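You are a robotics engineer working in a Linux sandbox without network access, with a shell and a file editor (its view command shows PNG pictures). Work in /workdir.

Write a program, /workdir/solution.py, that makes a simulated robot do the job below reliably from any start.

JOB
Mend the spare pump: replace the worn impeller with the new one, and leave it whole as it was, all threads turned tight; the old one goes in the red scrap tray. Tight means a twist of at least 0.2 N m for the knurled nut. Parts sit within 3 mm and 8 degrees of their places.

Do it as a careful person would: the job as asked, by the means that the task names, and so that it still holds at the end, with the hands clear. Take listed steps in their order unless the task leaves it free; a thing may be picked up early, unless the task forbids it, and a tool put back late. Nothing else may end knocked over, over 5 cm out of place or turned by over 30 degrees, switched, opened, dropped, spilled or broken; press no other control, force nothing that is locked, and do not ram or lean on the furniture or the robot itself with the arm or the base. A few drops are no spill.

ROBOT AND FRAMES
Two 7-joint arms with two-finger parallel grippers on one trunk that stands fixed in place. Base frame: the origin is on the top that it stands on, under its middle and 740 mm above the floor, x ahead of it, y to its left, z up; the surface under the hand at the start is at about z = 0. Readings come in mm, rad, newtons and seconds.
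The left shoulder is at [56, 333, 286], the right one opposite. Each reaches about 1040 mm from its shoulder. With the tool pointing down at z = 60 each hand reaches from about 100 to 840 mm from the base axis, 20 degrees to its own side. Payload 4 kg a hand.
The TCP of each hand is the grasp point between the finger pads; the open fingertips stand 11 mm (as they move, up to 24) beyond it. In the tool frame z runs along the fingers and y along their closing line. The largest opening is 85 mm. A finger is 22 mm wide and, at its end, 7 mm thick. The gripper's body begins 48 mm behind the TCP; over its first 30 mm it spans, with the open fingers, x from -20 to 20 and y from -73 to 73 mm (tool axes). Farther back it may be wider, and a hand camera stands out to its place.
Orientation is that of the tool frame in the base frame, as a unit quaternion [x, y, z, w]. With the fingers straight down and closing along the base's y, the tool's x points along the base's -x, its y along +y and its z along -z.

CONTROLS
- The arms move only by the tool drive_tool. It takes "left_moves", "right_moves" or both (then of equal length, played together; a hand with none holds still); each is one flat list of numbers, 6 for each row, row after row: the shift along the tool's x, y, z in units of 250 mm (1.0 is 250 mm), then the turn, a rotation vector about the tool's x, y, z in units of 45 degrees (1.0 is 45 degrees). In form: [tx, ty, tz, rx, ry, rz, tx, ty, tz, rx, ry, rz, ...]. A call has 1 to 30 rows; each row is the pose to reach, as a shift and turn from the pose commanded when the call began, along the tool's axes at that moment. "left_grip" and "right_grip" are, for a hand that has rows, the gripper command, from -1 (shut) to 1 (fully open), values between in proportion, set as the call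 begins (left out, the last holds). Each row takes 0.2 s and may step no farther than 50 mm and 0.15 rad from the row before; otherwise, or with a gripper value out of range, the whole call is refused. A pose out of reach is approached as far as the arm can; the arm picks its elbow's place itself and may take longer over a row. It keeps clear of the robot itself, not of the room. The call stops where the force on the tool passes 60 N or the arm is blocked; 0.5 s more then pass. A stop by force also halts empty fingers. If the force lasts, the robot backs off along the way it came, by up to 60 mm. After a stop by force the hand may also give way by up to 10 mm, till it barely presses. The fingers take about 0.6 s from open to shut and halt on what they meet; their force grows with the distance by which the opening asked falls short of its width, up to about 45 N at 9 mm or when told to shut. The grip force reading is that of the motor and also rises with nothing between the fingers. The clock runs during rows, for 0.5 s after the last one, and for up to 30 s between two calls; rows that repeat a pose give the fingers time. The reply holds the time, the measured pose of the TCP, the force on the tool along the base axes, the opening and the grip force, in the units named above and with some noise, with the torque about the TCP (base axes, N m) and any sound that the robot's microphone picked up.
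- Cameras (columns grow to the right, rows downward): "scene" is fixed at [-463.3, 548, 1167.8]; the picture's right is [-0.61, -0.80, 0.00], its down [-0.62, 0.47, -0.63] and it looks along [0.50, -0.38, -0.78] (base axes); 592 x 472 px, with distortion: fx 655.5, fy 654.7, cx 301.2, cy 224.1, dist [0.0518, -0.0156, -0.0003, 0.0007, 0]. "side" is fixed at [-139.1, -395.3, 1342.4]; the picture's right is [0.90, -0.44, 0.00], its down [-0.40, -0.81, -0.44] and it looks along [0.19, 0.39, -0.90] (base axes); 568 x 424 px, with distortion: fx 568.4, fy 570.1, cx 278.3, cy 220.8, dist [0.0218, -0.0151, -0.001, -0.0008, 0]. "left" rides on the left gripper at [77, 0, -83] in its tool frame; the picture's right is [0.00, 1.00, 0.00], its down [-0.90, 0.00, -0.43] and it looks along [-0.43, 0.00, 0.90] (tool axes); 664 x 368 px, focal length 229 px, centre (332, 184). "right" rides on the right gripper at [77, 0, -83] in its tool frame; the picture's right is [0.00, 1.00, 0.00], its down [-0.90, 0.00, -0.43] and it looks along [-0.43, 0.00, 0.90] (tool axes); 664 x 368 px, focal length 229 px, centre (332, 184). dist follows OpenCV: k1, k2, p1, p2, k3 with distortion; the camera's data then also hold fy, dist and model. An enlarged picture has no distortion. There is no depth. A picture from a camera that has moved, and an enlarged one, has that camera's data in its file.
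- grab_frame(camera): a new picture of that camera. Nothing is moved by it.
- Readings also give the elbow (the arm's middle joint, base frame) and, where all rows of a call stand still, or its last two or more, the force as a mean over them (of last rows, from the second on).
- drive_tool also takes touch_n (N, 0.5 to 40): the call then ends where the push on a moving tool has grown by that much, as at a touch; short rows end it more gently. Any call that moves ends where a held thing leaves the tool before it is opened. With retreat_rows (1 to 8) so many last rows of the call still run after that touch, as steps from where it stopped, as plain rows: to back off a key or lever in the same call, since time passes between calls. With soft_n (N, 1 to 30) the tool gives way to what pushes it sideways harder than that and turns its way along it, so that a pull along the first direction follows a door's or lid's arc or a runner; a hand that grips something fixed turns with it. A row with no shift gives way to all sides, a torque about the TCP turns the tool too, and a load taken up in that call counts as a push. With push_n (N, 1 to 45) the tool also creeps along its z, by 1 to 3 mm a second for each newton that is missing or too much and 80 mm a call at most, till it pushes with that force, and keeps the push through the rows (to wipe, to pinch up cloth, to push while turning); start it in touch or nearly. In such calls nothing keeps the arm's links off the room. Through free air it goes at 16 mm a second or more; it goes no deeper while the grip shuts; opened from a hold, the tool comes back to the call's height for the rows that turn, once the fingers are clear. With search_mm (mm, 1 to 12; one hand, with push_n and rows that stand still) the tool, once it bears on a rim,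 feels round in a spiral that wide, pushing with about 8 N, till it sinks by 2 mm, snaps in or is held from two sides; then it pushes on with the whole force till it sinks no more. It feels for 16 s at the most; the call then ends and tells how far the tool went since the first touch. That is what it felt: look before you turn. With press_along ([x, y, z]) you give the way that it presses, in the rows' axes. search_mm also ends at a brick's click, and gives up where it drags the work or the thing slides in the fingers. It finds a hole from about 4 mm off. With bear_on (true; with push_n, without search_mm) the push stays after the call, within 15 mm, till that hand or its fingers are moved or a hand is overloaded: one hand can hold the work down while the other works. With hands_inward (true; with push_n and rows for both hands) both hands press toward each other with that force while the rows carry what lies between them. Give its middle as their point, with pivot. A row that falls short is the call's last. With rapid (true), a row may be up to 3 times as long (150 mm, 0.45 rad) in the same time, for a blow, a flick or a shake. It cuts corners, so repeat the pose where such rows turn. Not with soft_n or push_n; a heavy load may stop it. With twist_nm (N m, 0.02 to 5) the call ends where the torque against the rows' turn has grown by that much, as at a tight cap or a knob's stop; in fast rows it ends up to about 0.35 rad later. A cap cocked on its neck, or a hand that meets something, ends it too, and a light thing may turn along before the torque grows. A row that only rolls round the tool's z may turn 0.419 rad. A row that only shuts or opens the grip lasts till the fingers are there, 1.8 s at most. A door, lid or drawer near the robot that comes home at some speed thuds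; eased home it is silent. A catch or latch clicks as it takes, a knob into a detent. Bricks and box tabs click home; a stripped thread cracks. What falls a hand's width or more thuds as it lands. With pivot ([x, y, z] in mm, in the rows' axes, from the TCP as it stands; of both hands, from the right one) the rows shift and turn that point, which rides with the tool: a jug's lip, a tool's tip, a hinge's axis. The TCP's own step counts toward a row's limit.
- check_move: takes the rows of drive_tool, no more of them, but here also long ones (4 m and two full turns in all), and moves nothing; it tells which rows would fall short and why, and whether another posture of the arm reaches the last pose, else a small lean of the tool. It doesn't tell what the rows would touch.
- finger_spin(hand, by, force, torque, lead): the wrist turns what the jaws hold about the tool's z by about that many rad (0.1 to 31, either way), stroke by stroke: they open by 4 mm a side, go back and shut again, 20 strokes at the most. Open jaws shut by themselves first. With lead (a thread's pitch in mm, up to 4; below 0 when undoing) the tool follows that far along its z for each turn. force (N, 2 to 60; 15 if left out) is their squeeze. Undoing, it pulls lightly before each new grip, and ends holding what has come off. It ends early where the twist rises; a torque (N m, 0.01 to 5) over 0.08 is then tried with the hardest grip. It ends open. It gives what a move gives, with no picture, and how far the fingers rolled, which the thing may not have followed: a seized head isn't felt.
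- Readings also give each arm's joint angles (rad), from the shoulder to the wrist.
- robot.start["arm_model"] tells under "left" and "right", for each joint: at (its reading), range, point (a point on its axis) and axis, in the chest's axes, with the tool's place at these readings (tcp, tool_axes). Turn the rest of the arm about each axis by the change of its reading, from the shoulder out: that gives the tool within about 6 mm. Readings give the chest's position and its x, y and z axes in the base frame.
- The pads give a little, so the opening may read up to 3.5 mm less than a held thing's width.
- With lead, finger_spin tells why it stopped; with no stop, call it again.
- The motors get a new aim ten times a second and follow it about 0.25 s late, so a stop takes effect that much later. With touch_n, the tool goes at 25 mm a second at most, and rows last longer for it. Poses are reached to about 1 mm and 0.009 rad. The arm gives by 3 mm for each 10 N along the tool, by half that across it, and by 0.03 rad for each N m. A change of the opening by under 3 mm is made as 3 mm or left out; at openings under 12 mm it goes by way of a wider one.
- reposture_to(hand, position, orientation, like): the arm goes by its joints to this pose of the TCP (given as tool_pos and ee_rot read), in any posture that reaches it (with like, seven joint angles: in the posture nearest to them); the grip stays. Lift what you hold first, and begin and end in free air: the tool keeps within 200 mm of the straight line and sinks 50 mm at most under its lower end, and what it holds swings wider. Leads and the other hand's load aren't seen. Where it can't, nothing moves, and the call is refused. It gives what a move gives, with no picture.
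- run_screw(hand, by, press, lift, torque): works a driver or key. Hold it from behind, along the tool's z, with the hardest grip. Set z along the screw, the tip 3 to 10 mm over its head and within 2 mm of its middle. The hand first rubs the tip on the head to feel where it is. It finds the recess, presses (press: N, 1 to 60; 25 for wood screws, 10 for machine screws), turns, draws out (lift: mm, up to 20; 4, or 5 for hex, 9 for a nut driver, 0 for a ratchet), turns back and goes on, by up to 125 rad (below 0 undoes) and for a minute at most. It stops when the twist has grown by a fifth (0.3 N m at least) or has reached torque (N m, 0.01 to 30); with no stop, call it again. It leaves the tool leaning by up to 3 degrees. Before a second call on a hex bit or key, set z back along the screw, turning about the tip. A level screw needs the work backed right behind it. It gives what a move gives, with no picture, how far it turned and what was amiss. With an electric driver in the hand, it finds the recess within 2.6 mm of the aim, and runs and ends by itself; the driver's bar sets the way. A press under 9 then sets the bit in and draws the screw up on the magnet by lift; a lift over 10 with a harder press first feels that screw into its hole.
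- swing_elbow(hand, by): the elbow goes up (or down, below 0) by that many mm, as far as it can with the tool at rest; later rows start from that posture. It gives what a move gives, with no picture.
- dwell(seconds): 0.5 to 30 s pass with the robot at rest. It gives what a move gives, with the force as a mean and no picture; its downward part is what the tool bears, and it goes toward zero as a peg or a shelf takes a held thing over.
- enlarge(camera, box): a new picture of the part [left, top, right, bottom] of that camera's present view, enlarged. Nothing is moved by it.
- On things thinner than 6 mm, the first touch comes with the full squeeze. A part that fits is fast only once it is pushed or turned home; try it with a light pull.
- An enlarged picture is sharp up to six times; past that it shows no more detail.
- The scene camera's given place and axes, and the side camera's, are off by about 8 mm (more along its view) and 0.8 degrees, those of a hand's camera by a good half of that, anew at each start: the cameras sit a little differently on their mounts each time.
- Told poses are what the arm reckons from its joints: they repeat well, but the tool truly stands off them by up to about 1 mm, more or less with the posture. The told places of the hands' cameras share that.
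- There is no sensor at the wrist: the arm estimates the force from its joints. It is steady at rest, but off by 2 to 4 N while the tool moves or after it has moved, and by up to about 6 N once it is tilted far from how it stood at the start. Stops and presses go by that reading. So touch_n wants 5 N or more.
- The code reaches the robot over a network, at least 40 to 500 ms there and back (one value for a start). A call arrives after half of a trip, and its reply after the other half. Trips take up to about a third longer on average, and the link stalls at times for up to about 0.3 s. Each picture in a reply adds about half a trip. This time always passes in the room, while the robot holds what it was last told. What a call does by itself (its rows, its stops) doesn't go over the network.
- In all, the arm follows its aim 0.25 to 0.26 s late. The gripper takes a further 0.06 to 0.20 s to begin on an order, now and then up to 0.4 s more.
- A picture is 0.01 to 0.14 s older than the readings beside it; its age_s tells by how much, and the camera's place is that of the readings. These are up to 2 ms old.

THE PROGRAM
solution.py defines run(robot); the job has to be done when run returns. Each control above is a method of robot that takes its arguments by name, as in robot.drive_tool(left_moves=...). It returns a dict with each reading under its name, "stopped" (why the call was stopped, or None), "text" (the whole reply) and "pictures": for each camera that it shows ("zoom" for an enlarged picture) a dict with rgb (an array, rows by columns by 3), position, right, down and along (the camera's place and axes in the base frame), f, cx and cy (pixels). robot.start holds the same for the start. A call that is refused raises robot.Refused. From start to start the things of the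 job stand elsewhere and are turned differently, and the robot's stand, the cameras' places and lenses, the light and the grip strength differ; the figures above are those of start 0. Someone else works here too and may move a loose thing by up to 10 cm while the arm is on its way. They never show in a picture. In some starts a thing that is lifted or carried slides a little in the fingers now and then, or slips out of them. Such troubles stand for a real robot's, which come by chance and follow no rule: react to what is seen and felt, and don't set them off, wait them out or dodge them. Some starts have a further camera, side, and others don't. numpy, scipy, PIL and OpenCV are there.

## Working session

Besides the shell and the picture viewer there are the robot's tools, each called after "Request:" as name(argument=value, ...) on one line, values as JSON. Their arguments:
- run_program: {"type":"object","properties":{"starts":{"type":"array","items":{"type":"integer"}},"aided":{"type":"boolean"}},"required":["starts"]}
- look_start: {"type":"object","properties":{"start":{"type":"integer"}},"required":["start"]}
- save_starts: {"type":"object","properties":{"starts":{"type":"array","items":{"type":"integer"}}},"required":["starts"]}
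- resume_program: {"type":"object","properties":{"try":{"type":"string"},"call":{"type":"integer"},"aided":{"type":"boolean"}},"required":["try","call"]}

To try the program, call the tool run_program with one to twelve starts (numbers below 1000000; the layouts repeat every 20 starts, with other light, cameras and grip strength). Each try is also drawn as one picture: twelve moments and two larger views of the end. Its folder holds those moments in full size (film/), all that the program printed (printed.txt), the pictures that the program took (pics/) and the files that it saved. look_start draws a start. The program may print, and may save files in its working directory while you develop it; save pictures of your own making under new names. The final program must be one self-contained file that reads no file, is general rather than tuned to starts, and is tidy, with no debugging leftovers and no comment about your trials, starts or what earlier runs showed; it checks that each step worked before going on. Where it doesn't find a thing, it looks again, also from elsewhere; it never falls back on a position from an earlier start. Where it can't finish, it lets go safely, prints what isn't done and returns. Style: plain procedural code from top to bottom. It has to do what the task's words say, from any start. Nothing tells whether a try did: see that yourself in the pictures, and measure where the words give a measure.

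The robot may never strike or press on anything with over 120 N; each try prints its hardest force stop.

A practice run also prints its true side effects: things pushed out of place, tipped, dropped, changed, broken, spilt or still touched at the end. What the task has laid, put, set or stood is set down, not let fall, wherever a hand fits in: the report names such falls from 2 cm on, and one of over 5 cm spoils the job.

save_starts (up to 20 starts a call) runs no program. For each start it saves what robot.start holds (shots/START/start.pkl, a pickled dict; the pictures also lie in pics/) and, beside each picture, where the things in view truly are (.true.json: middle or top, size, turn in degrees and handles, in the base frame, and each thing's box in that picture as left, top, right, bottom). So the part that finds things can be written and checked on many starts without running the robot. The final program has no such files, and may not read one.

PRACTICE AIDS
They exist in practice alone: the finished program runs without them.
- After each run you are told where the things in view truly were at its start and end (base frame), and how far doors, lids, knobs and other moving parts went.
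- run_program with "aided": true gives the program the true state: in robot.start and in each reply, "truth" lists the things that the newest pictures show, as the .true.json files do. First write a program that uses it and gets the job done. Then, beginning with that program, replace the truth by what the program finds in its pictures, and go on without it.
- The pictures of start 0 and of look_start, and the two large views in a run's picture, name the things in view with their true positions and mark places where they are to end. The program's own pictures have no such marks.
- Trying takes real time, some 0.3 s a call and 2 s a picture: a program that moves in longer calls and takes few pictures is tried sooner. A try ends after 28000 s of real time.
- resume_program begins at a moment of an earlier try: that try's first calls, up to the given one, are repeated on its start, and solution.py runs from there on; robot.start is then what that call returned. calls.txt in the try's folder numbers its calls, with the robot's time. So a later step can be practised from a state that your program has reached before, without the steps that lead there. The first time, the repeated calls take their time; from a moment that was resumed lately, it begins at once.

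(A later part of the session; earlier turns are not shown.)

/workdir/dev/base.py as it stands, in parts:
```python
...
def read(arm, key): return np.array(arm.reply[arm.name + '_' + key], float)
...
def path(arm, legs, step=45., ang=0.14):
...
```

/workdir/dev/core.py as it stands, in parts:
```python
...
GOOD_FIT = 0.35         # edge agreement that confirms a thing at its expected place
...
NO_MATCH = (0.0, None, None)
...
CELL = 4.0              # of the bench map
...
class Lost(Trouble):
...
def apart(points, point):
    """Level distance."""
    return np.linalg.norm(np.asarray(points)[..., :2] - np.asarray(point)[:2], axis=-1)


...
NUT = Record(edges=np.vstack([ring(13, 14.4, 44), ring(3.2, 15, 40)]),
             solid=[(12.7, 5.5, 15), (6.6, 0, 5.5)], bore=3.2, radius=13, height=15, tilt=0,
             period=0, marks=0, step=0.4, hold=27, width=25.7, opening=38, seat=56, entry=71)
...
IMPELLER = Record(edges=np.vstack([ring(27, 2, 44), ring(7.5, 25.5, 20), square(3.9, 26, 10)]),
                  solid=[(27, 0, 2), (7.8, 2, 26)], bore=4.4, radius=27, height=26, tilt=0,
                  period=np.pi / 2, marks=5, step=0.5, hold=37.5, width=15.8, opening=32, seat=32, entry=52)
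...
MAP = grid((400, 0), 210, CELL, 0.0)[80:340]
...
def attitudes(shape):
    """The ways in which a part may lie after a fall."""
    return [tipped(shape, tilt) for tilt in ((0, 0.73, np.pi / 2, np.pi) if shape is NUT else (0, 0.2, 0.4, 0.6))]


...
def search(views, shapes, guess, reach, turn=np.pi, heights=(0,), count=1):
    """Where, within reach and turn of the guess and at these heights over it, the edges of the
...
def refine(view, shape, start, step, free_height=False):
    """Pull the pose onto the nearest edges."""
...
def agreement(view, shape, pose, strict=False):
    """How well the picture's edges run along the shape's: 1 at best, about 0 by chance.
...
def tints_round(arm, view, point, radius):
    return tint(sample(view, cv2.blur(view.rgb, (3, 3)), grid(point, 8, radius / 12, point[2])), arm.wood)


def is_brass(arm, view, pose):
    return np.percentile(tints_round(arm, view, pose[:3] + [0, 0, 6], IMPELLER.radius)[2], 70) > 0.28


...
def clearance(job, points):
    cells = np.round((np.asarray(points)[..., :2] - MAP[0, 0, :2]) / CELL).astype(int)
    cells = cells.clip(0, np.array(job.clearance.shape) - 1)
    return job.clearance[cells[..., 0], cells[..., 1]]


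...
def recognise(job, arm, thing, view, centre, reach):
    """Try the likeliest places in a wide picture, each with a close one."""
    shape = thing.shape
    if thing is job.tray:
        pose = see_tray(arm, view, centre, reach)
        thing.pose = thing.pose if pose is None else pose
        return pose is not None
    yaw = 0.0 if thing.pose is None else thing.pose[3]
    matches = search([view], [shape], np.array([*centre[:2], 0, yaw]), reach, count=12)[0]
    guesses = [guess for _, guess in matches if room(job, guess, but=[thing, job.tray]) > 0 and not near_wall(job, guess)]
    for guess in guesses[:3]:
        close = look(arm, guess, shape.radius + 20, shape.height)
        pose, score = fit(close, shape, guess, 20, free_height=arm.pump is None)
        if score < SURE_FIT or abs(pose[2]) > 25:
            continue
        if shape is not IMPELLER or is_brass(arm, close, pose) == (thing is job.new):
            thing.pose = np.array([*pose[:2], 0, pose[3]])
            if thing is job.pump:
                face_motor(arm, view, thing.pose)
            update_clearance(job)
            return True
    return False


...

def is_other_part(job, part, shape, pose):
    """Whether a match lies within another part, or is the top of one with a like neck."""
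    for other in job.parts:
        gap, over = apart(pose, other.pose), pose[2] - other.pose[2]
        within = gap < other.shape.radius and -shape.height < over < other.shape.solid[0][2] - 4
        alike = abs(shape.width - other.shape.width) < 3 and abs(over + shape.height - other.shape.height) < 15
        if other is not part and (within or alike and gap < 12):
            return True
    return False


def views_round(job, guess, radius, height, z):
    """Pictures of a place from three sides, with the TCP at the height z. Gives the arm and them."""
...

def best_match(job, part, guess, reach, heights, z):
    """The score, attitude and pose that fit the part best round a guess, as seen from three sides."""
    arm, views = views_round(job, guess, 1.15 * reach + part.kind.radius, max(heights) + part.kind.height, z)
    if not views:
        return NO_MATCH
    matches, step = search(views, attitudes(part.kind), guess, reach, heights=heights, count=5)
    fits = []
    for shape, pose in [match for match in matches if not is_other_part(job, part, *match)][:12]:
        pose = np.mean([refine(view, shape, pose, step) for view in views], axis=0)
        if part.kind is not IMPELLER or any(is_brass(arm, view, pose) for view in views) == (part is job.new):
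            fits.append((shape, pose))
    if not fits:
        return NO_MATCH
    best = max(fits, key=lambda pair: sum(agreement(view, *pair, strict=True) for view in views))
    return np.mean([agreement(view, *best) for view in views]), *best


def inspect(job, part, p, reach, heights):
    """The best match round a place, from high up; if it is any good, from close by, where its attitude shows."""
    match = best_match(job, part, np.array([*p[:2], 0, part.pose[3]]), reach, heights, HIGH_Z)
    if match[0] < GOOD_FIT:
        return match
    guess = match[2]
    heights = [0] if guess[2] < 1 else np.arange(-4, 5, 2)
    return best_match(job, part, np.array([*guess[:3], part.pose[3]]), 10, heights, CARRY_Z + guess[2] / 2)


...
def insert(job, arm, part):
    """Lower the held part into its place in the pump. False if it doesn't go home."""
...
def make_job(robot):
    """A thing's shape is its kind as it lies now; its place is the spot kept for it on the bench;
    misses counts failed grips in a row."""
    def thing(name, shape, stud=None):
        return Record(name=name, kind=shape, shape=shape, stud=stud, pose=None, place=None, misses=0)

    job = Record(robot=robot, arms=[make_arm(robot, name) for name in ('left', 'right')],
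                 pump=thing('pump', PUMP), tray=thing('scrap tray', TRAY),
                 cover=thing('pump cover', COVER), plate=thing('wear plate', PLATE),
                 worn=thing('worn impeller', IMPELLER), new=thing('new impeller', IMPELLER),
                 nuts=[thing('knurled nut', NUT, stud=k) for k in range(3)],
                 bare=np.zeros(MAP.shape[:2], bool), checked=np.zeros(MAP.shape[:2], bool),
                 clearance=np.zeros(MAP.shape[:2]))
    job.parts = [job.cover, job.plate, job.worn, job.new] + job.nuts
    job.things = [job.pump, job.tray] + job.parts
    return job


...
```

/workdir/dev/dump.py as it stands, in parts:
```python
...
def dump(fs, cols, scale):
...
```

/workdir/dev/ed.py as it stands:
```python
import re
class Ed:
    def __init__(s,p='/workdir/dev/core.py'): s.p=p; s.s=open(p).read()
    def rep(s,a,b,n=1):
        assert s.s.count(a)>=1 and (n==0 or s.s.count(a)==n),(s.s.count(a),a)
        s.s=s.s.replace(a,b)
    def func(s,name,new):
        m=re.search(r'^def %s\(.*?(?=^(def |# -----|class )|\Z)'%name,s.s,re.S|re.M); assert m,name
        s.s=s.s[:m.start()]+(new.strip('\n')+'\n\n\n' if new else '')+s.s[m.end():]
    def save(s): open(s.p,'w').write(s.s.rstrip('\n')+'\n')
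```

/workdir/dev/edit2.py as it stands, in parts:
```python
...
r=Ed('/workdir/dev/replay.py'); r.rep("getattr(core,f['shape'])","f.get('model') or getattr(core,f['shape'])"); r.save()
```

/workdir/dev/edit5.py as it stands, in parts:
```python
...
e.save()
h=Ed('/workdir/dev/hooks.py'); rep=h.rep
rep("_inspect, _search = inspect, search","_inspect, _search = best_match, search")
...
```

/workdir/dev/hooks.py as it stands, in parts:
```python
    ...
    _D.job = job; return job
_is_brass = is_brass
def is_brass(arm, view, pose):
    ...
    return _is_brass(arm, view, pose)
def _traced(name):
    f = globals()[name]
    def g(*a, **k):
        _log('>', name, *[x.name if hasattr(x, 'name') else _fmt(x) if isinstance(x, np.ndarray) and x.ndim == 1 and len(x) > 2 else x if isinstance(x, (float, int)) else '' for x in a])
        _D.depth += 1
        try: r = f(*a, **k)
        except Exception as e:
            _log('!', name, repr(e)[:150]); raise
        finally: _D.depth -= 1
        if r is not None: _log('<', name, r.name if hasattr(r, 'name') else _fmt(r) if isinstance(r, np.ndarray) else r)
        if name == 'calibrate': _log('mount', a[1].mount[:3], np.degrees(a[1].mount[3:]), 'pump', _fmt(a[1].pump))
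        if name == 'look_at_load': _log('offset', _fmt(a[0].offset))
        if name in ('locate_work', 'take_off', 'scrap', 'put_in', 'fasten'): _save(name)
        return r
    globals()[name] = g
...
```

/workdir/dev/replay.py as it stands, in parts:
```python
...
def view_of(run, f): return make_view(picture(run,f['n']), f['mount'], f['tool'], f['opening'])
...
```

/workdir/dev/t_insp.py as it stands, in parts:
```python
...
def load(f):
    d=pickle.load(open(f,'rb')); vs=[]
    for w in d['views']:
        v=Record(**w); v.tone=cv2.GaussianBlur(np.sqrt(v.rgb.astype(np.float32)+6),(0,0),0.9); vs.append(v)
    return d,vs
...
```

```bash
cd /workdir && for s in 71 66 62; do echo == $s; dev/L 025_start$s 0 9999 170 ' \. \| fit \| check' | grep 'inspect\|turn_up\|! ' ; done
```

```text
== 71
 153 364.5 > turn_up knurled nut
 178 427.9 inspect knurled nut [292.0 112.0] 1 -> 0.50 1.6 [343.5 236.3 0.0 -88.3] true [237.0 203.0 56.0 0.0] 0 6s
 185 453.8 inspect knurled nut [343.5 236.3] 1 -> 0.41 1.6 [332.4 245.9 0.0 86.6] true [237.0 203.0 56.0 0.0] 0 2s
 191 479.2 inspect knurled nut [211.0 249.2] 18 -> 0.48 0.7 [208.0 250.2 72.0 -12.5] true [156.0 250.0 56.0 0.0] 0 31s
 197 535.9 inspect knurled nut [208.0 250.2] 5 -> 0.52 0.0 [209.5 249.9 70.0 0.0] true [156.0 250.0 56.0 0.0] 0 4s
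 197 535.9 > turn_up knurled nut
 218 594.7 inspect knurled nut [209.8 249.3] 1 -> 0.55 1.6 [328.5 266.9 0.0 93.4] true [237.0 203.0 56.0 0.0] 0 7s
 224 628.5 inspect knurled nut [328.5 266.9] 1 -> 0.40 1.6 [339.3 255.9 0.0 86.6] true [237.0 203.0 56.0 0.0] 0 2s
 230 656.6 inspect knurled nut [211.0 249.2] 18 -> 0.50 0.7 [207.8 250.4 72.0 -14.5] true [156.0 250.0 56.0 0.0] 0 32s
 236 713.3 inspect knurled nut [207.8 250.4] 5 -> 0.54 0.0 [209.7 249.7 70.0 -180.0] true [156.0 250.0 56.0 0.0] 0 4s
 236 713.3 > turn_up knurled nut
 257 775.2 inspect knurled nut [207.8 250.3] 1 -> 0.58 1.6 [330.0 266.8 0.0 90.0] true [237.0 203.0 56.0 0.0] 0 6s
 263 807.6 inspect knurled nut [330.0 266.8] 1 -> 0.39 1.6 [339.2 255.9 0.0 87.9] true [237.0 203.0 56.0 0.0] 0 2s
 269 835.8 inspect knurled nut [211.0 249.2] 18 -> 0.43 1.6 [170.4 188.2 40.0 152.6] true [156.0 250.0 56.0 0.0] 0 28s
 275 887.7 inspect knurled nut [170.4 188.2] 5 -> 0.23 1.6 [176.5 181.2 40.0 136.4] true [237.0 203.0 56.0 0.0] 0 3s
 281 914.6 inspect knurled nut [311.0 249.7] 1 -> 0.62 1.6 [319.8 249.4 0.0 90.3] true [237.0 203.0 56.0 0.0] 0 5s
 290 953.3 inspect knurled nut [319.8 249.4] 1 -> 0.33 1.6 [330.6 238.6 -0.0 77.5] true [237.0 203.0 56.0 0.0] 0 2s
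 292 957.6 inspect knurled nut [ 91.0 248.6] 1 -> 0.64 1.6 [-8.0 310.4 -0.0 -124.6] true [156.0 250.0 56.0 0.0] 0 2s
 292 957.6 inspect knurled nut [ -8.0 310.4] 1 -> 0.00 None None true None None 0s
 300 995.8 inspect knurled nut [309.8 489.7] 1 -> 0.36 1.6 [337.5 483.7 0.0 -34.4] true [156.0 250.0 56.0 0.0] 0 6s
 307 1030.4 inspect knurled nut [337.5 483.7] 1 -> 0.27 0.7 [331.3 487.0 0.0 -57.9] true [156.0 250.0 56.0 0.0] 0 2s
 316 1062.9 inspect knurled nut [312.2 9.7] 1 -> 0.41 0.7 [296.6 102.4 -0.0 -58.2] true [294.0 105.0 -6.0 -180.0] 90 6s
 316 1062.9 inspect knurled nut [296.6 102.4] 1 -> 0.00 None None true None None 0s
 327 1099.5 inspect knurled nut [ 89.8 488.6] 1 -> 0.28 1.6 [93.5 368.6 -0.0 -129.9] true [156.0 250.0 56.0 0.0] 0 6s
 337 1137.2 inspect knurled nut [92.2 8.6] 1 -> 0.58 1.6 [217.5 33.8 0.0 -84.3] true [294.0 105.0 -6.0 -180.0] 90 6s
 343 1160.6 inspect knurled nut [217.5 33.8] 1 -> 0.39 1.6 [226.6 34.8 0.0 -86.0] true [294.0 105.0 -6.0 -180.0] 90 1s
 351 1192.0 inspect knurled nut [511.0 250.7] 1 -> 0.55 1.6 [473.3 314.3 0.0 175.1] true [237.0 203.0 56.0 0.0] 0 6s
 351 1192.0 inspect knurled nut [473.3 314.3] 1 -> 0.00 None None true None None 0s
 358 1230.5 inspect knurled nut [509.8 490.7] 1 -> 0.58 1.6 [459.6 415.4 -0.0 -6.7] true [237.0 203.0 56.0 0.0] 0 6s
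 358 1230.5 inspect knurled nut [459.6 415.4] 1 -> 0.00 None None true None None 0s
 365 1257.7 inspect knurled nut [512.1 10.7] 1 -> 0.43 1.6 [459.4 135.8 0.0 -5.4] true [294.0 105.0 -6.0 -180.0] 90 6s
 365 1257.7 inspect knurled nut [459.4 135.8] 1 -> 0.00 None None true None None 0s
 373 1291.2 inspect knurled nut [308.6 729.7] 1 -> 0.26 1.6 [352.2 821.4 0.0 0.8] true [156.0 250.0 56.0 0.0] 0 5s
 382 1327.5 inspect knurled nut [ 313.3 -230.3] 1 -> 0.08 0.0 [193.0 -107.9 0.0 0.0] true [294.0 105.0 -6.0 -180.0] 90 6s
 392 1367.0 inspect knurled nut [ 88.6 728.6] 1 -> 0.25 1.6 [50.8 653.1 0.0 6.9] true [156.0 250.0 56.0 0.0] 0 6s
 400 1397.7 inspect knurled nut [ 93.4 -231.4] 1 -> 0.55 1.6 [103.4 -341.2 0.0 159.6] true [294.0 105.0 -6.0 -180.0] 90 4s
 400 1397.7 inspect knurled nut [ 103.4 -341.2] 1 -> 0.00 None None true None None 0s
 409 1434.2 inspect knurled nut [508.6 730.7] 1 -> 0.39 1.6 [564.3 756.6 0.0 -85.3] true [237.0 203.0 56.0 0.0] 0 5s
 409 1434.2 inspect knurled nut [564.3 756.6] 1 -> 0.00 None None true None None 0s
 419 1478.5 inspect knurled nut [ 513.3 -229.3] 1 -> 0.43 1.6 [550.7 -224.7 -0.0 163.4] true [294.0 105.0 -6.0 -180.0] 90 6s
 419 1478.5 inspect knurled nut [ 550.7 -224.7] 1 -> 0.00 None None true None None 0s
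 419 1478.5 > turn_up knurled nut
 421 1494.1 ! grip Barred('the right hand has no way to the knurled nut')
 430 1517.3 ! grip Lost('the knurled nut is not where it was')
 430 1517.3 ! turn_up Lost('the knurled nut is not where it was')
== 66
 141 312.2 > turn_up knurled nut
 173 388.5 inspect knurled nut [420.0 304.0] 1 -> 0.58 1.6 [426.9 313.8 -0.0 137.8] true [429.0 313.0 -4.0 138.0] 90 7s
 182 432.5 inspect knurled nut [426.9 313.8] 1 -> 0.74 1.6 [427.1 314.2 -0.0 137.9] true [429.0 313.0 -4.0 138.0] 90 2s
 182 432.5 > turn_up knurled nut
 208 499.4 inspect knurled nut [420.0 304.0] 1 -> 0.84 0.0 [417.6 306.5 -0.0 0.0] true [419.0 306.0 0.0 73.0] 180 7s
 219 548.0 inspect knurled nut [417.6 306.5] 1 -> 0.59 3.1 [417.9 306.7 0.0 0.0] true [419.0 306.0 0.0 73.0] 180 2s
 219 548.0 > turn_up knurled nut
 237 600.6 inspect knurled nut [417.9 306.4] 1 -> 0.84 0.0 [465.7 241.0 -0.0 -0.0] true [468.0 240.0 0.0 72.0] 180 7s
 240 622.5 inspect knurled nut [465.7 241.0] 1 -> 0.70 0.7 [465.8 243.7 -0.0 109.2] true [468.0 240.0 0.0 72.0] 180 1s
 240 622.5 > turn_up knurled nut
 264 683.9 inspect knurled nut [464.0 244.1] 1 -> 0.86 0.0 [467.4 239.8 -0.0 89.5] true [470.0 240.0 0.0 70.0] 172 6s
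 271 713.6 inspect knurled nut [467.4 239.8] 1 -> 0.64 3.1 [467.7 239.8 0.0 89.5] true [470.0 240.0 0.0 70.0] 172 1s
 271 713.6 > turn_up knurled nut
 298 796.8 inspect knurled nut [420.0 304.0] 1 -> 0.56 1.6 [418.2 303.9 -0.0 -45.1] true [418.0 304.0 -1.0 -45.0] 90 6s
 309 845.3 inspect knurled nut [418.2 303.9] 1 -> 0.67 1.6 [418.2 303.9 -0.0 -45.5] true [418.0 304.0 -1.0 -45.0] 90 2s
 309 845.3 > turn_up knurled nut
 337 912.3 inspect knurled nut [420.0 304.0] 1 -> 0.89 0.7 [410.5 311.4 -0.0 142.5] true [412.0 310.0 -6.0 34.0] 40 6s
 346 954.6 inspect knurled nut [410.5 311.4] 1 -> 0.75 0.7 [410.5 311.6 0.0 144.7] true [412.0 310.0 -6.0 34.0] 40 2s
== 62
 161 385.8 ! set_down Lost('the knurled nut slipped out of the fingers')
 168 409.4 inspect knurled nut [258.8 -69.2] 1 -> 0.32 1.6 [270.2 -59.0 -0.0 -152.8] true [267.0 -60.0 -4.0 27.0] 90 6s
 174 442.3 inspect knurled nut [ 258.9 -200.4] 18 -> 0.44 1.6 [334.0 -197.1 36.0 1.2] true [287.0 -247.0 56.0 0.0] 0 30s
 180 498.8 inspect knurled nut [ 334.0 -197.1] 5 -> 0.15 1.6 [329.7 -207.6 40.0 -167.7] true [287.0 -247.0 56.0 0.0] 0 3s
 186 528.5 inspect knurled nut [359.6 39.3] 1 -> 0.50 1.6 [270.2 -58.9 -0.0 -153.7] true [267.0 -60.0 -4.0 27.0] 90 8s
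 192 562.9 inspect knurled nut [270.2 -58.9] 1 -> 0.62 1.6 [267.7 -59.8 -0.0 26.9] true [267.0 -60.0 -4.0 27.0] 90 2s
 192 562.9 > turn_up knurled nut
 216 636.9 inspect knurled nut [260.0 -60.0] 1 -> 0.89 0.0 [259.9 -57.4 -0.0 0.0] true [261.0 -57.0 0.0 176.0] 0 6s
 222 668.8 inspect knurled nut [259.9 -57.4] 1 -> 0.74 0.0 [259.8 -57.5 0.0 -0.0] true [261.0 -57.0 0.0 176.0] 0 2s
 228 697.1 inspect knurled nut [ 258.9 -200.4] 18 -> 0.47 1.6 [334.0 -196.3 36.0 4.4] true [287.0 -247.0 56.0 0.0] 0 36s
 234 753.7 inspect knurled nut [ 334.0 -196.3] 5 -> 0.27 0.7 [324.0 -185.4 40.0 -78.2] true [287.0 -247.0 56.0 0.0] 0 4s
 234 753.7 > turn_up knurled nut
 257 820.5 inspect knurled nut [260.0 -60.0] 1 -> 0.56 1.6 [259.3 -59.2 -0.0 67.0] true [259.0 -60.0 -2.0 -112.0] 90 6s
 263 852.4 inspect knurled nut [259.3 -59.2] 1 -> 0.62 1.6 [258.9 -59.1 -0.0 67.5] true [259.0 -60.0 -2.0 -112.0] 90 2s
 269 880.4 inspect knurled nut [ 258.9 -200.4] 18 -> 0.47 0.7 [259.8 -200.3 72.0 161.8] true [206.0 -200.0 56.0 0.0] 0 30s
 275 936.5 inspect knurled nut [ 259.8 -200.3] 5 -> 0.57 0.0 [259.6 -200.7 70.0 0.0] true [206.0 -200.0 56.0 0.0] 0 3s
 275 936.5 > turn_up knurled nut
 298 1003.4 inspect knurled nut [260.0 -60.0] 1 -> 0.91 0.0 [258.5 -59.6 -0.0 -0.0] true [260.0 -60.0 0.0 -37.0] 180 6s
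 304 1035.6 inspect knurled nut [258.5 -59.6] 1 -> 0.68 3.1 [258.6 -59.9 -0.0 -0.0] true [260.0 -60.0 0.0 -37.0] 180 1s
 310 1063.5 inspect knurled nut [ 258.9 -200.4] 18 -> 0.50 1.6 [333.5 -197.7 40.0 1.5] true [287.0 -247.0 56.0 0.0] 0 31s
 316 1120.2 inspect knurled nut [ 333.5 -197.7] 5 -> 0.27 0.7 [324.3 -208.6 44.0 69.2] true [287.0 -247.0 56.0 0.0] 0 3s
 316 1120.2 > turn_up knurled nut
 340 1188.4 inspect knurled nut [260.0 -60.0] 1 -> 0.89 0.0 [266.3 -42.3 -0.0 -0.0] true [267.0 -42.0 0.0 -128.0] 0 6s
 346 1220.7 inspect knurled nut [266.3 -42.3] 1 -> 0.74 0.0 [265.9 -42.4 0.0 0.0] true [267.0 -42.0 0.0 -128.0] 0 2s
 352 1248.8 inspect knurled nut [ 258.9 -200.4] 18 -> 0.47 1.6 [334.1 -197.1 36.0 0.4] true [287.0 -247.0 56.0 0.0] 0 32s
 358 1305.4 inspect knurled nut [ 334.1 -197.1] 5 -> 0.17 1.6 [329.8 -207.6 40.0 -167.4] true [287.0 -247.0 56.0 0.0] 0 3s
 358 1305.4 > turn_up knurled nut
 381 1370.3 inspect knurled nut [260.0 -60.0] 1 -> 0.90 0.0 [254.5 -70.0 0.0 -0.0] true [255.0 -70.0 0.0 -128.0] 0 6s
 387 1402.2 inspect knurled nut [254.5 -70.0] 1 -> 0.75 0.0 [254.3 -70.0 0.0 -0.0] true [255.0 -70.0 0.0 -128.0] 0 1s
 393 1430.1 inspect knurled nut [ 258.9 -200.4] 18 -> 0.49 1.6 [333.4 -196.3 40.0 1.6] true [287.0 -247.0 56.0 0.0] 0 30s
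 399 1486.4 inspect knurled nut [ 333.4 -196.3] 5 -> 0.26 0.7 [325.1 -191.0 44.0 72.1] true [287.0 -247.0 56.0 0.0] 0 3s
```

```bash
cd /workdir && ls runs/025_start71 runs/025_start71/film | head -60 | tr '\n' ' '; cat dev/showmap2.py; dev/L 025_start71 140 180 190 'check'
```

```text
runs/025_start71: calls.txt film film.png fits.pkl insp_0178.pkl insp_0185.pkl insp_0191.pkl insp_0197.pkl insp_0218.pkl insp_0224.pkl insp_0230.pkl insp_0236.pkl insp_0257.pkl insp_0263.pkl insp_0269.pkl insp_0275.pkl insp_0281.pkl insp_0290.pkl insp_0292.pkl insp_0300.pkl insp_0307.pkl insp_0316.pkl insp_0327.pkl insp_0337.pkl insp_0343.pkl insp_0351.pkl insp_0358.pkl insp_0365.pkl insp_0373.pkl insp_0382.pkl insp_0392.pkl insp_0400.pkl insp_0409.pkl insp_0419.pkl log.txt pics printed.txt solution.py state_0072_locate_work.pkl state_0153_take_off.pkl state_0434_end.pkl  runs/025_start71/film: 00_0s.png 01_49s.png 02_106s.png 03_166s.png 04_233s.png 05_326s.png 06_466s.png 07_694s.png 08_977s.png 09_1150s.png 10_1367s.png 11_1531s.png import sys,pickle,glob,os; sys.path.insert(0,'/workdir/dev')
from core import *
from vis import show
ims=[]
for r in sys.argv[1:]:
    st=pickle.load(open(sorted(glob.glob('/workdir/runs/%s/state_*'%r))[0],'rb'))
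    im=np.dstack([np.clip(st['clearance']*1.5,0,200)]*3).astype(np.uint8); im[st['clearance']==0]=(120,0,0)
    im=np.ascontiguousarray(im[::-1,::-1])
    def px(p): c=(np.array(p[:2])-MAP[0,0,:2])/CELL; return (int(im.shape[1]-1-c[1]),int(im.shape[0]-1-c[0]))
    for p,q,rad in zip(st['poses'],st['places'],(67,75,66,34,27,27,13,13,13)):
        cv2.circle(im,px(p),int(rad/CELL),(0,90,255),1)
        if q is not None: cv2.circle(im,px(q),int(rad/CELL),(0,255,0),1)
    for f in ((60,330),(60,-330),(0,0)): cv2.circle(im,px(f),14,(255,255,0),1)
    cv2.putText(im,r[-7:],(3,16),0,.5,(0,255,255),1); ims.append(im)
H=np.vstack([np.hstack(ims[i:i+3]) for i in range(0,len(ims),3)])
cv2.imwrite('/workdir/view/s.png',H[...,::-1])
 140 334.8 . r - {'right_grip': -0.11} -> [236.1 297.1 89.1] y37.6 F [ 0.6 -0.1 3.1] T-0.17 w38.4 
 141 340.0 . r drive [ 0.0 0.0 -0.0 286.5] -> [236.0 296.4 89.5] y111.1 F [ 0.1 -0.2 3.4] T-0.26 w38.4 
 142 341.2 . r - {'right_grip': -1.0} -> [236.2 296.4 89.3] y111.1 F [ 1.0 -0.2 2.3] T-0.28 w25.5 
 143 346.6 . r drive [ 0.0 0.0 -0.8 -286.5] -> [235.9 296.9 89.9] y37.7 F [ 0.2 -0.2 1.7] T-0.27 w25.5 
 144 347.6 . r drive [ 0.0 -0.0 -4.0 -0.0] -> [236.0 297.2 93.9] y37.4 F [-0.1 -0.3 0.8] T-0.33 w25.5 
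 145 348.5 . r drive [ 0.0 -0.0 -43.4 -0.0] -> [236.4 296.7 137.2] y37.4 F [1.0 1.5 1.0] T-0.15 w25.5 
 146 351.1 . r drive [ 0.0 0.0 -0.0 143.2] -> [235.1 297.2 137.8] y-105.5 F [1.4 0.3 3.4] T-0.12 w25.5 
 146 351.1 > set_down right [216.0 112.0 0.0 0.0]
 147 354.8 . r repos -> [216.0 111.1 137.6] y-109.6 F [2.4 1.2 3.1] T-0.23 w25.5 
 148 354.8 > look_at_load right
 149 354.8 fit nut guess [216.0 111.1 110.6 -147.1] -> [216.2 112.7 111.4 -147.1] score 0.64 z err [-0.8 1.7 1.4 0.0] tilt 0
 149 354.8 fit nut guess [216.0 111.1 110.6 -147.1] -> [216.0 112.1 110.6 -147.1] score 0.64 err [-1.0 1.1 0.6 0.0] tilt 0
 149 354.8 offset [-1.0 -0.3 -27.0 -37.4]
 149 354.8 > lower right [216.0 112.0 0.0 0.0] 10.0
 150 359.9 . r drive [ -1.0 0.3 101.0 0.0] {'touch_n': 10} -> [215.4 110.3 36.6] y-109.6 F [ 0.6 -1.1 3.7] T0.05 w25.5 
 151 362.2 . r drive [ 0.0 0.0 15.0 0.0] {'touch_n': 6} -> [215.7 110.3 28.0] y-109.6 F [ 0.8 -0.4 3.5] T-0.05 w25.5 STOP8 touch
 151 362.2 < lower 1.00000892612546
 152 363.2 . r - {'right_grip': -0.11} -> [216.0 110.7 27.8] y-109.6 F [ 0.8 -1.3 3.5] T-0.09 w38.4 
 153 364.5 . r drive [ -0.1 -0.3 -110.0 0.0] -> [215.5 110.8 138.9] y-109.6 F [1.4 0.8 2.5] T-0.27 w38.4 
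 153 364.5 < set_down True
 153 364.5 > turn_up knurled nut
 153 364.5 > free_place knurled nut 
 153 364.5 < free_place [292.0 112.0 0.0 0.0]
 153 364.5 > grip right knurled nut -0.2
 154 371.8 . r repos -> [217.3 114.9 138.2] y-109.5 F [0.6 2.3 4.9] T-0.30 w38.4 
 156 372.8 . r - {'right_grip': -0.11} -> [217.2 115.0 138.2] y-109.5 F [0.7 2.2 4.9] T-0.30 w38.4 
 157 372.8 fit nut/1.6 guess [215.7 111.3 0.0 32.9] -> [216.1 110.9 0.0 32.9] score 0.80 err [-0.9 -0.1 0.0 0.0] tilt 0
 158 378.2 . r drive [ 21.6 0.5 108.1 0.0] {'touch_n': 10} -> [216.9 114.0 27.8] y-109.5 F [1.3 2.1 3.8] T-0.27 w38.4 
 159 378.2 fit nut/1.6 guess [216.1 110.9 0.0 32.9] -> [216.1 111.1 0.0 32.9] score 0.78 err [-0.9 0.1 0.0 0.0] tilt 0
 160 379.4 . r drive [ 0.7 0.2 -0.2 0.0] {'touch_n': 10} -> [218.1 114.6 28.1] y-109.5 F [1.5 0.7 4.2] T-0.28 w38.4 
 161 380.3 . r drive [-0.2 -0.7 0.3 0.0] {'touch_n': 10} -> [217.2 115.6 27.9] y-109.5 F [1.9 0.4 2.8] T-0.37 w38.4 
 162 381.1 . r drive [-0.8 0.5 0.3 0.0] {'touch_n': 10} -> [217.1 113.8 27.8] y-109.5 F [2.8 1.7 4.0] T-0.38 w38.4 
 163 382.0 . r drive [ 0.8 -0.0 -0.2 0.0] {'touch_n': 10} -> [217.9 114.5 27.8] y-109.5 F [1.2 1.6 4.0] T-0.34 w38.4 
 164 383.1 . r - {'right_grip': -1.0} -> [217.3 115.4 27.9] y-109.5 F [1.0 0.7 2.7] T-0.31 w26.1 
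 164 383.1 < grip True
 165 384.4 . r drive [ -21.9 0.0 -108.0 0.0] -> [217.0 114.5 138.2] y-109.5 F [4.1 0.2 1.4] T-0.39 w26.1 
 166 388.3 . r repos -> [292.5 112.1 137.8] y-180.0 F [1.2 1.8 1.7] T-0.25 w26.1 
 167 392.2 . r drive [-18.2 0.0 32.6 0.0] {'touch_n': 20} -> [274.0 112.7 105.1] y180.0 F [3.8 0.7 1.0] T-0.40 w26.1 
 168 396.1 . r drive [-76.6 0.0 22.9 0.0] {'touch_n': 12} -> [274.1 112.2 25.7] y-179.9 F [5.9 0.8 1.9] T-0.43 w26.1 
 169 397.6 . r drive [-19.2 0.0 5.7 0.0] {'touch_n': 7} -> [274.6 112.2 25.1] y-180.0 F [4.3 0.3 3.5] T-0.35 w26.1 STOP4 touch
 170 398.9 . r - {'right_grip': -0.11} -> [273.9 112.1 25.3] y179.9 F [ 3.1 -2.2 5.8] T-0.03 w37.5 
 171 400.2 . r drive [107.8 0.3 -33.5 0.2] -> [272.6 111.1 137.5] y-180.0 F [2.3 1.7 3.0] T-0.62 w37.5 
 172 403.1 . r drive [ 0.0 0.0 0.0 -0.0] -> [272.8 112.7 137.9] y-179.8 F [ 2.2 -0.7 2.7] T-0.15 w37.5 
 172 403.1 > locate knurled nut
 173 408.3 . r repos -> [315.2 156.3 345.2] y-117.5 F [1.8 2.1 3.0] T-0.16 w37.5 
 175 415.3 . r repos -> [242.5 110.1 345.2] y2.5 F [ 1.4 -1.1 5.5] T-0.26 w37.5 
 177 427.9 . r repos -> [318.3 69.0 344.9] y122.1 F [0.4 3.2 2.1] T-0.23 w37.5 
 178 427.9 inspect knurled nut [292.0 112.0] 1 -> 0.50 1.6 [343.5 236.3 0.0 -88.3] true [237.0 203.0 56.0 0.0] 0 6s
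 179 440.8 . r repos -> [336.1 220.9 345.1] y-116.7 F [1.5 0.5 3.1] T-0.18 w37.5 
 180 442.9 . r repos -> [365.5 281.2 137.7] y-116.7 F [ 0.9 -0.4 4.9] T-0.19 w37.5 
```

```bash
cd /workdir && python3 - <<'E'
import sys,pickle; sys.path.insert(0,'dev')
from core import *
st=pickle.load(open('runs/025_start71/state_0153_take_off.pkl','rb'))
im=np.dstack([np.clip(st['clearance']*1.5,0,200)]*3).astype(np.uint8); im[st['clearance']==0]=(120,0,0)
im=np.ascontiguousarray(im[::-1,::-1])
def px(p): c=(np.array(p[:2])-MAP[0,0,:2])/CELL; return (int(im.shape[1]-1-c[1]),int(im.shape[0]-1-c[0]))
for p,rad in zip(st['poses'],(67,75,66,34,27,27,13,13,13)): cv2.circle(im,px(p),int(rad/CELL),(0,90,255),1)
cv2.circle(im,px((294,105)),3,(0,255,0),1)
f=cv2.imread('runs/025_start71/film/07_694s.png')
print(f.shape, im.shape)
im=cv2.resize(im,None,fx=f.shape[0]/im.shape[0],fy=f.shape[0]/im.shape[0])
cv2.imwrite('view/s.png',np.hstack([f,im[...,::-1]]))
st=pickle.load(open('runs/025_start71/state_0434_end.pkl','rb'))
j=Record(clearance=st['clearance']); print(clearance(j,np.array([296,102.])))
E
dev/L 025_start71 309 318 150
```

```text
(400, 640, 3) (260, 421, 3)
0.0
 309 1038.1 . l repos -> [338.4 279.4 344.8] y94.8 F [ 1.5 -1.1 0.1] T-0.04 w85.2 
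 310 1040.8 . l repos -> [340.4 125.1 345.0] y106.6 F [-0.1 -0.6 0.7] T-0.10 w85.2 
 311 1043.6 . l repos -> [343.2 -30.2 344.7] y128.0 F [0.4 0.9 1.0] T-0.17 w85.2 
 313 1050.4 . l repos -> [331.0 56.7 344.9] y-111.6 F [ 0.1 -1.4 -1.6] T-0.04 w85.2 
 315 1062.9 . l repos -> [262.9 2.8 344.8] y8.0 F [ 2.0 -0.6 -0.1] T0.02 w85.2 
 316 1062.9 inspect knurled nut [312.2 9.7] 1 -> 0.41 0.7 [296.6 102.4 -0.0 -58.2] true [294.0 105.0 -6.0 -180.0] 90 6s
 316 1062.9 inspect knurled nut [296.6 102.4] 1 -> 0.00 None None true None None 0s
 317 1071.0 . l repos -> [229.9 109.7 345.1] y36.4 F [ 1.3 -1.3 -0.7] T-0.03 w85.2 
 318 1073.0 . l repos -> [198.5 215.7 345.5] y72.2 F [-1.0 -1.8 1.0] T-0.06 w85.2 
```

View /workdir/view/s.png

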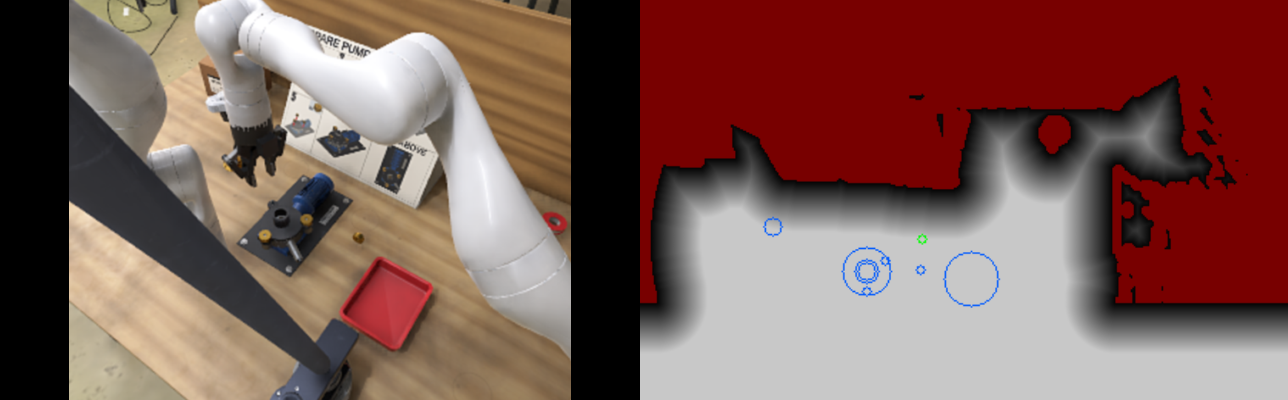

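```bash
cd /workdir && cat dev/t_insp.py; ls runs/*/insp_*.pkl | wc -l; ls runs/*/insp_*.pkl | cut -d/ -f2 | sort | uniq -c | tr '\n' ' '
```

```text
from replay import *
def load(f):
    d=pickle.load(open(f,'rb')); vs=[]
    for w in d['views']:
        v=Record(**w); v.tone=cv2.GaussianBlur(np.sqrt(v.rgb.astype(np.float32)+6),(0,0),0.9); vs.append(v)
    return d,vs
def crop(v,shape,pose,text,half=45):
    k=4; c=project(v,pose[:3]+[0,0,shape.height/2]); r=int(max(half,shape.radius*1.7/pixel_size(v,pose)))
    M=np.array([[150/r,0,150-c[0]*150/r],[0,150/r,150-c[1]*150/r]])
    w=Record(**vars(v)); w.rgb=cv2.warpAffine(v.rgb,M,(300,300),flags=cv2.INTER_CUBIC); w.f=v.f*150/r; w.centre=(v.centre-.5)*150/r+M[:,2]+.5
    return overlay(w,shape,[pose],text)
if __name__=='__main__':
    if os.path.exists('/workdir/view/s.png'): os.remove('/workdir/view/s.png')
    rows=[]
    for f in sys.argv[1:]:
        d,vs=load(f); base=[COVER,PLATE,IMPELLER,IMPELLER,NUT,NUT,NUT][d['part']]; row=[]
        for sh in attitudes(base):
            m,step=search(vs,[sh],d['guess'],d['reach'],heights=d['heights'],count=3)
            t=min([t for t in d['truth'] if ['cover','plate','impeller','impeller','nut','nut','nut'][d['part']] in t['name']],key=lambda t:apart(t['centre'],d['guess']))
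            p=min([p for _,p in m[:3]],key=lambda p:apart(p,t['centre'])>15)
            ps=[refine(v,sh,p,step) for v in vs]; sc=[agreement(v,sh,q) for v,q in zip(vs,ps)]
            print('%.1f'%sh.tilt,np.round(sc,2).tolist(),'spread %.1f'%np.std(ps,axis=0)[:2].max(),'common',np.round([agreement(v,sh,np.mean(ps,0)) for v in vs],2).tolist(),np.mean(ps,0),t['centre'],t['tilt'])
            row.append(crop(vs[0],sh,ps[0],'%.1f %.2f'%(sh.tilt,np.mean(sc)),20))
        rows.append(np.hstack(row))
    cv2.imwrite('/workdir/view/s.png',np.vstack(rows)[...,::-1])
126
      1 021_start53       2 022_start62       2 022_start63       2 022_start64       2 022_start66       2 022_start67       2 022_start69       2 022_start70       2 022_start71      12 023_start63      14 024_start63      25 025_start62      12 025_start66      16 025_start67      30 025_start71 
```

```bash
cd /workdir/dev && cat > t_col.py <<'E'
from t_insp import *
import glob
from multiprocessing import Pool
def one(f):
    d,vs=load(f); 
    if d['part']<4 or len(d['heights'])>10: return []
    wood=[w for w in d['wood'] if w is not None][0]
    arm=Record(wood=wood)
    m,step=search(vs,attitudes(NUT),d['guess'],d['reach'],heights=d['heights'],count=5)
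    out=[]; seen=[]
    for sh,p in m:
        if any(apart(p,q)<13 for q in seen): continue
        seen.append(p)
        if len(seen)>5: break
        tr=[t for t in d['truth'] if 'nut' in t['name'] and apart(t['centre'],p)<9 and abs(t['foot_top_z'][0]-p[2])<10]
        T=[tints_round(arm,v,p[:3]+[0,0,sh.height/2],13) for v in vs]
        out.append((bool(tr),d['reach']>20,np.mean([agreement(v,sh,p) for v in vs]),np.mean([np.percentile(t[2],70) for t in T]),np.mean([np.median(t[2]) for t in T]),np.mean([np.median(t[1]) for t in T]),np.mean([np.median(t[0]) for t in T]),f[-26:],p[:3].round()))
    return out
if __name__=='__main__':
    R=sum(Pool(2).map(one,sorted(glob.glob('/workdir/runs/*/insp_*.pkl'))),[])
    pickle.dump(R,open('/tmp/col.pkl','wb'))
    for far in (1,0):
      for tr in (1,0):
        A=np.array([r[2:7] for r in R if r[0]==tr and r[1]==far and (tr or r[2]>0.25)])
        print('far',far,'true',tr,len(A)); print(np.percentile(A,[0,5,50,95,100],axis=0).round(2).T.tolist())
E
time python3 t_col.py
```

```text
far 1 true 1 40
[[0.53, 0.54, 0.87, 0.92, 0.93], [0.28, 0.3, 0.49, 0.63, 0.67], [0.26, 0.29, 0.44, 0.54, 0.61], [-0.06, -0.04, 0.06, 0.13, 0.14], [-0.66, -0.63, -0.27, -0.02, 0.03]]
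far 1 true 0 183
[[0.25, 0.28, 0.42, 0.58, 0.87], [-0.69, -0.62, -0.2, 0.2, 0.44], [-0.73, -0.67, -0.24, 0.17, 0.38], [-0.62, -0.53, -0.02, 1.06, 1.24], [-1.71, -1.3, -0.66, 0.14, 0.33]]
far 0 true 1 37
[[0.59, 0.64, 0.74, 0.77, 0.79], [0.38, 0.46, 0.66, 0.8, 0.83], [0.34, 0.43, 0.56, 0.7, 0.73], [-0.04, -0.01, 0.1, 0.2, 0.21], [-0.82, -0.8, -0.5, -0.21, -0.21]]
far 0 true 0 38
[[0.26, 0.27, 0.34, 0.54, 0.58], [-0.63, -0.63, -0.29, 0.04, 0.67], [-0.69, -0.67, -0.31, -0.07, 0.41], [-0.55, -0.52, -0.17, 0.95, 1.42], [-1.53, -1.4, -0.76, -0.3, -0.28]]
real	3m17.683s
user	6m0.976s
sys	0m2.692s
```

```bash
cd /workdir/dev && python3 - <<'E'
import pickle,numpy as np
R=pickle.load(open('/tmp/col.pkl','rb'))
for r in R:
    if not r[0] and r[3]>0.17 and r[2]>0.25: print(r[1],np.round(r[2:7],2),r[7],r[8])
E
grep -h ' yellow' ../runs/018_*/log.txt | awk '{print $4}' | sort -n | tr '\n' ' '
```

```text
True [ 0.35  0.42  0.07  0.05 -0.54] /021_start53/insp_0011.pkl [339. 412.   0.]
True [ 0.25  0.2   0.18  0.19 -1.08] /023_start63/insp_0081.pkl [503. 420.   0.]
True [ 0.32  0.28  0.01  0.01 -0.31] /024_start63/insp_0073.pkl [418. 290.   0.]
True [ 0.25  0.21  0.19  0.19 -0.99] /025_start66/insp_0173.pkl [505. 421.   0.]
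True [ 0.25  0.2   0.18  0.18 -0.96] /025_start66/insp_0208.pkl [504. 421.   0.]
True [ 0.29  0.19  0.17  0.18 -0.93] /025_start66/insp_0237.pkl [502. 432.   0.]
False [ 0.28  0.58  0.11  0.07 -0.5 ] /025_start66/insp_0240.pkl [476. 251.  -0.]
True [ 0.87  0.33  0.31 -0.02  0.21] /025_start71/insp_0292.pkl [148. 263.   0.]
True [ 0.37  0.42  0.32 -0.   -0.09] /025_start71/insp_0300.pkl [338. 483.   0.]
True [ 0.38  0.44  0.37  0.02 -0.14] /025_start71/insp_0300.pkl [319. 474.   0.]
True [ 0.35  0.34  0.29 -0.01  0.03] /025_start71/insp_0300.pkl [303. 499.   0.]
True [ 0.35  0.42  0.38 -0.01 -0.01] /025_start71/insp_0300.pkl [334. 508.   0.]
True [ 0.33  0.35  0.31  0.   -0.05] /025_start71/insp_0300.pkl [304. 477.   0.]
False [ 0.26  0.67  0.41  0.06 -0.41] /025_start71/insp_0307.pkl [328. 476.   0.]
0.49 0.50 0.66 0.68 0.76 0.78 0.79 0.82 1.04 1.13 
```

```bash
cd /workdir/dev && cp core.py core_v4.py && cat replay.py | head -40; cat > /tmp/e.py <<'E'
import sys; sys.path.insert(0,'/workdir/dev')
from ed import Ed
e=Ed()
e.func('is_brass','''def is_brass(arm, view, shape, pose):
    yellow = tints_round(arm, view, pose[:3] + [0, 0, 6], min(shape.radius, IMPELLER.radius))[2]
    return np.percentile(yellow, 70) > 0.25
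''')
e.rep("is_brass(arm, close, pose) == (thing is job.new)","is_brass(arm, close, shape, pose) == thing.brass")
e.func('is_other_part','''def is_other_part(job, part, shape, pose):
    """Whether the middle of a match lies within another part."""
    return any(radius > shape.bore and apart(pose, other.pose) < radius + 3
               and low - 4 < pose[2] + shape.height / 2 - other.pose[2] < high + 4
               for other in job.parts if other is not part for radius, low, high in other.shape.solid)
''')
e.func('best_match','''def best_match(job, part, guess, reach, heights, z):
    """The score, attitude and pose that fit the part best round a guess, as seen from three sides."""
    arm, views = views_round(job, guess, 1.15 * reach + part.kind.radius, max(heights) + part.kind.height, z)
    if not views:
        return NO_MATCH
    matches, step = search(views, attitudes(part.kind), guess, reach, heights=heights, count=8)
    matches = [match for match in matches if not is_other_part(job, part, *match)
               and part.brass == any(is_brass(arm, view, *match) for view in views)]
    fits = [(shape, np.mean([refine(view, shape, pose, step) for view in views], axis=0)) for shape, pose in matches[:12]]
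    if not fits:
        return NO_MATCH
    best = max(fits, key=lambda pair: sum(agreement(view, *pair, strict=True) for view in views))
    return np.mean([agreement(view, *best) for view in views]), *best
''')
e.rep("    if match[0] < GOOD_FIT:\n        return match\n    guess = match[2]","    if match[0] < 0.2:\n        return NO_MATCH\n    guess = match[2]")
e.rep("""    def thing(name, shape, stud=None):
        return Record(name=name, kind=shape, shape=shape, stud=stud, pose=None, place=None, misses=0)
""","""    def thing(name, shape, brass=False, stud=None):
        return Record(name=name, kind=shape, shape=shape, brass=brass, stud=stud, pose=None, place=None, misses=0)
""")
e.rep("new=thing('new impeller', IMPELLER),","new=thing('new impeller', IMPELLER, brass=True),")
e.rep("thing('knurled nut', NUT, stud=k)","thing('knurled nut', NUT, brass=True, stud=k)")
e.save()
s=open('/workdir/dev/hooks.py').read()
a=s.index('_is_brass = is_brass'); b=s.index('def _traced')
open('/workdir/dev/hooks.py','w').write(s[:a]+s[b:])
E
python3 /tmp/e.py; grep -n "is_brass" core.py
```

```text
import sys, glob, json, pickle, os; sys.path.insert(0,'/workdir/dev')
import core; from core import *
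from vis import show
np.set_printoptions(precision=1, suppress=True, linewidth=200)
def rundir(r): return r if os.path.isdir(r) else glob.glob('/workdir/runs/'+r)[0]
def picture(run, n):
    d=rundir(run)
    calls=[int(l.split()[0]) for l in open(d+'/calls.txt') if l.split()[-1]=='enlarge' or 'enlarge' in l]
    files=sorted(glob.glob(d+'/pics/*_zoom.png'),key=lambda f:int(os.path.basename(f).split('_')[0]))
    calls=calls[-len(files):]
    if int(os.path.basename(d.rstrip('/')).split('_')[0])<=16: n-=sum(int(l.split()[0])<n for l in open(d+'/log.txt') if 'REFUSED' in l)
    if 'locate_work' not in open(d+'/log.txt').read(): n+=max(int(l.split()[0]) for l in open(d+'/calls.txt') if l[0].isdigit())-int(open(d+'/printed.txt').read().split('calls ')[-1].split()[0])
    n=max(c for c in calls if c<=n)
    b=files[calls.index(n)][:-4]
    j=json.load(open(b+'.json')); j['rgb']=cv2.imread(b+'.png')[...,::-1].copy()
    return j
def view_of(run, f): return make_view(picture(run,f['n']), f['mount'], f['tool'], f['opening'])
def fits(run): return pickle.load(open(rundir(run)+'/fits.pkl','rb'))
def overlay(v, shape, poses, text='', gamma=.7):
    im=(255*(v.rgb/255.)**gamma).astype(np.uint8).copy()
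    for pose,c in zip(poses,((0,255,0),(255,0,255))):
        E=placed(outline(v,shape,pose),pose)[:,:3]
        for p,ok in zip(project(v,E)-.5,visible(v,E)):
            if np.abs(p).max()<5000: cv2.circle(im,tuple(np.round(p*16).astype(int)),20 if ok else 8,c if ok else (255,0,0),-1,cv2.LINE_AA,4)
    cv2.putText(im,text,(3,16),0,.55,(0,255,255),2); return im
if __name__=='__main__':
    if os.path.exists('/workdir/view/s.png'): os.remove('/workdir/view/s.png')
    ims=[]
    for a in sys.argv[1:]:
        run,ns=a.split(':'); F=fits(run)
        for n in map(int,ns.split(',')):
            fs=[f for f in F if f['n']==n]
            if not fs:
                im=picture(run,n)['rgb']; cv2.putText(im,'%s %d'%(run,n),(3,16),0,.55,(0,255,255),2); ims.append(im); continue
            f=fs[0]; ims.append(overlay(view_of(run,f),f.get('model') or getattr(core,f['shape']),[f['pose']],'%s %d %.2f'%(run,n,f['score'])))
    show(ims,3,'/workdir/view/s.png')
511:def is_brass(arm, view, shape, pose):
653:        if shape is not IMPELLER or is_brass(arm, close, shape, pose) == thing.brass:
719:               and part.brass == any(is_brass(arm, view, *match) for view in views)]
```

```bash
cd /workdir/dev && cat > t_col2.py <<'E'
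from replay import *
import collections
for run in sorted(glob.glob('/workdir/runs/018_*')):
    out=collections.defaultdict(list)
    F=[f for f in fits(run) if f['score']>0.4 and f['wood'] is not None and f['shape']!='PUMP']
    for f in F[::3]:
        v=view_of(run,f); sh=getattr(core,f['shape'])
        y=np.percentile(tints_round(Record(wood=f['wood']),v,f['pose'][:3]+[0,0,6],min(sh.radius,27))[2],70)
        out[f['shape'][:3]].append(y)
    print(run[-2:],*['%s %s'%(k,np.round(sorted(x) if k=='IMP' else [min(x),max(x)],2).tolist()) for k,x in out.items()])
E
python3 t_col2.py
```

```text
40 IMP [-0.02, -0.01, 0.84, 1.02, 1.13] NUT [-0.23, 0.69] COV [-0.24, -0.05] PLA [-0.22, -0.13]
41 IMP [-0.11, 0.7, 0.76, 0.83, 0.88] NUT [-0.04, 0.69] COV [-0.23, -0.19] PLA [-0.23, -0.23]
42 IMP [-0.02, -0.01, 0.06, 0.68, 0.71, 0.73, 0.94] NUT [0.46, 0.71] COV [-0.22, -0.12] PLA [-0.17, -0.14]
45 IMP [-0.1, -0.09, 0.79, 0.87, 0.98, 1.13] NUT [-0.09, 0.69] COV [-0.27, -0.22] PLA [-0.24, -0.23]
47 IMP [0.5] NUT [0.05, 0.79] COV [-0.14, -0.14]
48 IMP [-0.03, 0.01, 0.02, 0.9, 1.04, 1.14] NUT [-0.34, 0.7] COV [-0.19, -0.14] PLA [-0.19, -0.09]
49 IMP [-0.03, 0.49, 0.7, 0.81, 0.84] NUT [0.16, 0.75] COV [-0.2, -0.19] PLA [-0.15, -0.13]
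52 IMP [-0.06, -0.06, 0.78, 0.89, 0.99, 1.2] NUT [0.49, 0.71] COV [-0.2, -0.1] PLA [-0.22, -0.2]
53 IMP [-0.03, -0.02, 0.66, 0.71, 1.07] NUT [0.03, 0.89] COV [-0.19, -0.13] PLA [-0.2, -0.13]
58 IMP [-0.03, -0.02, 0.7, 0.71, 0.82] NUT [-0.22, 0.75] COV [-0.22, -0.1] PLA [-0.23, -0.13]
```

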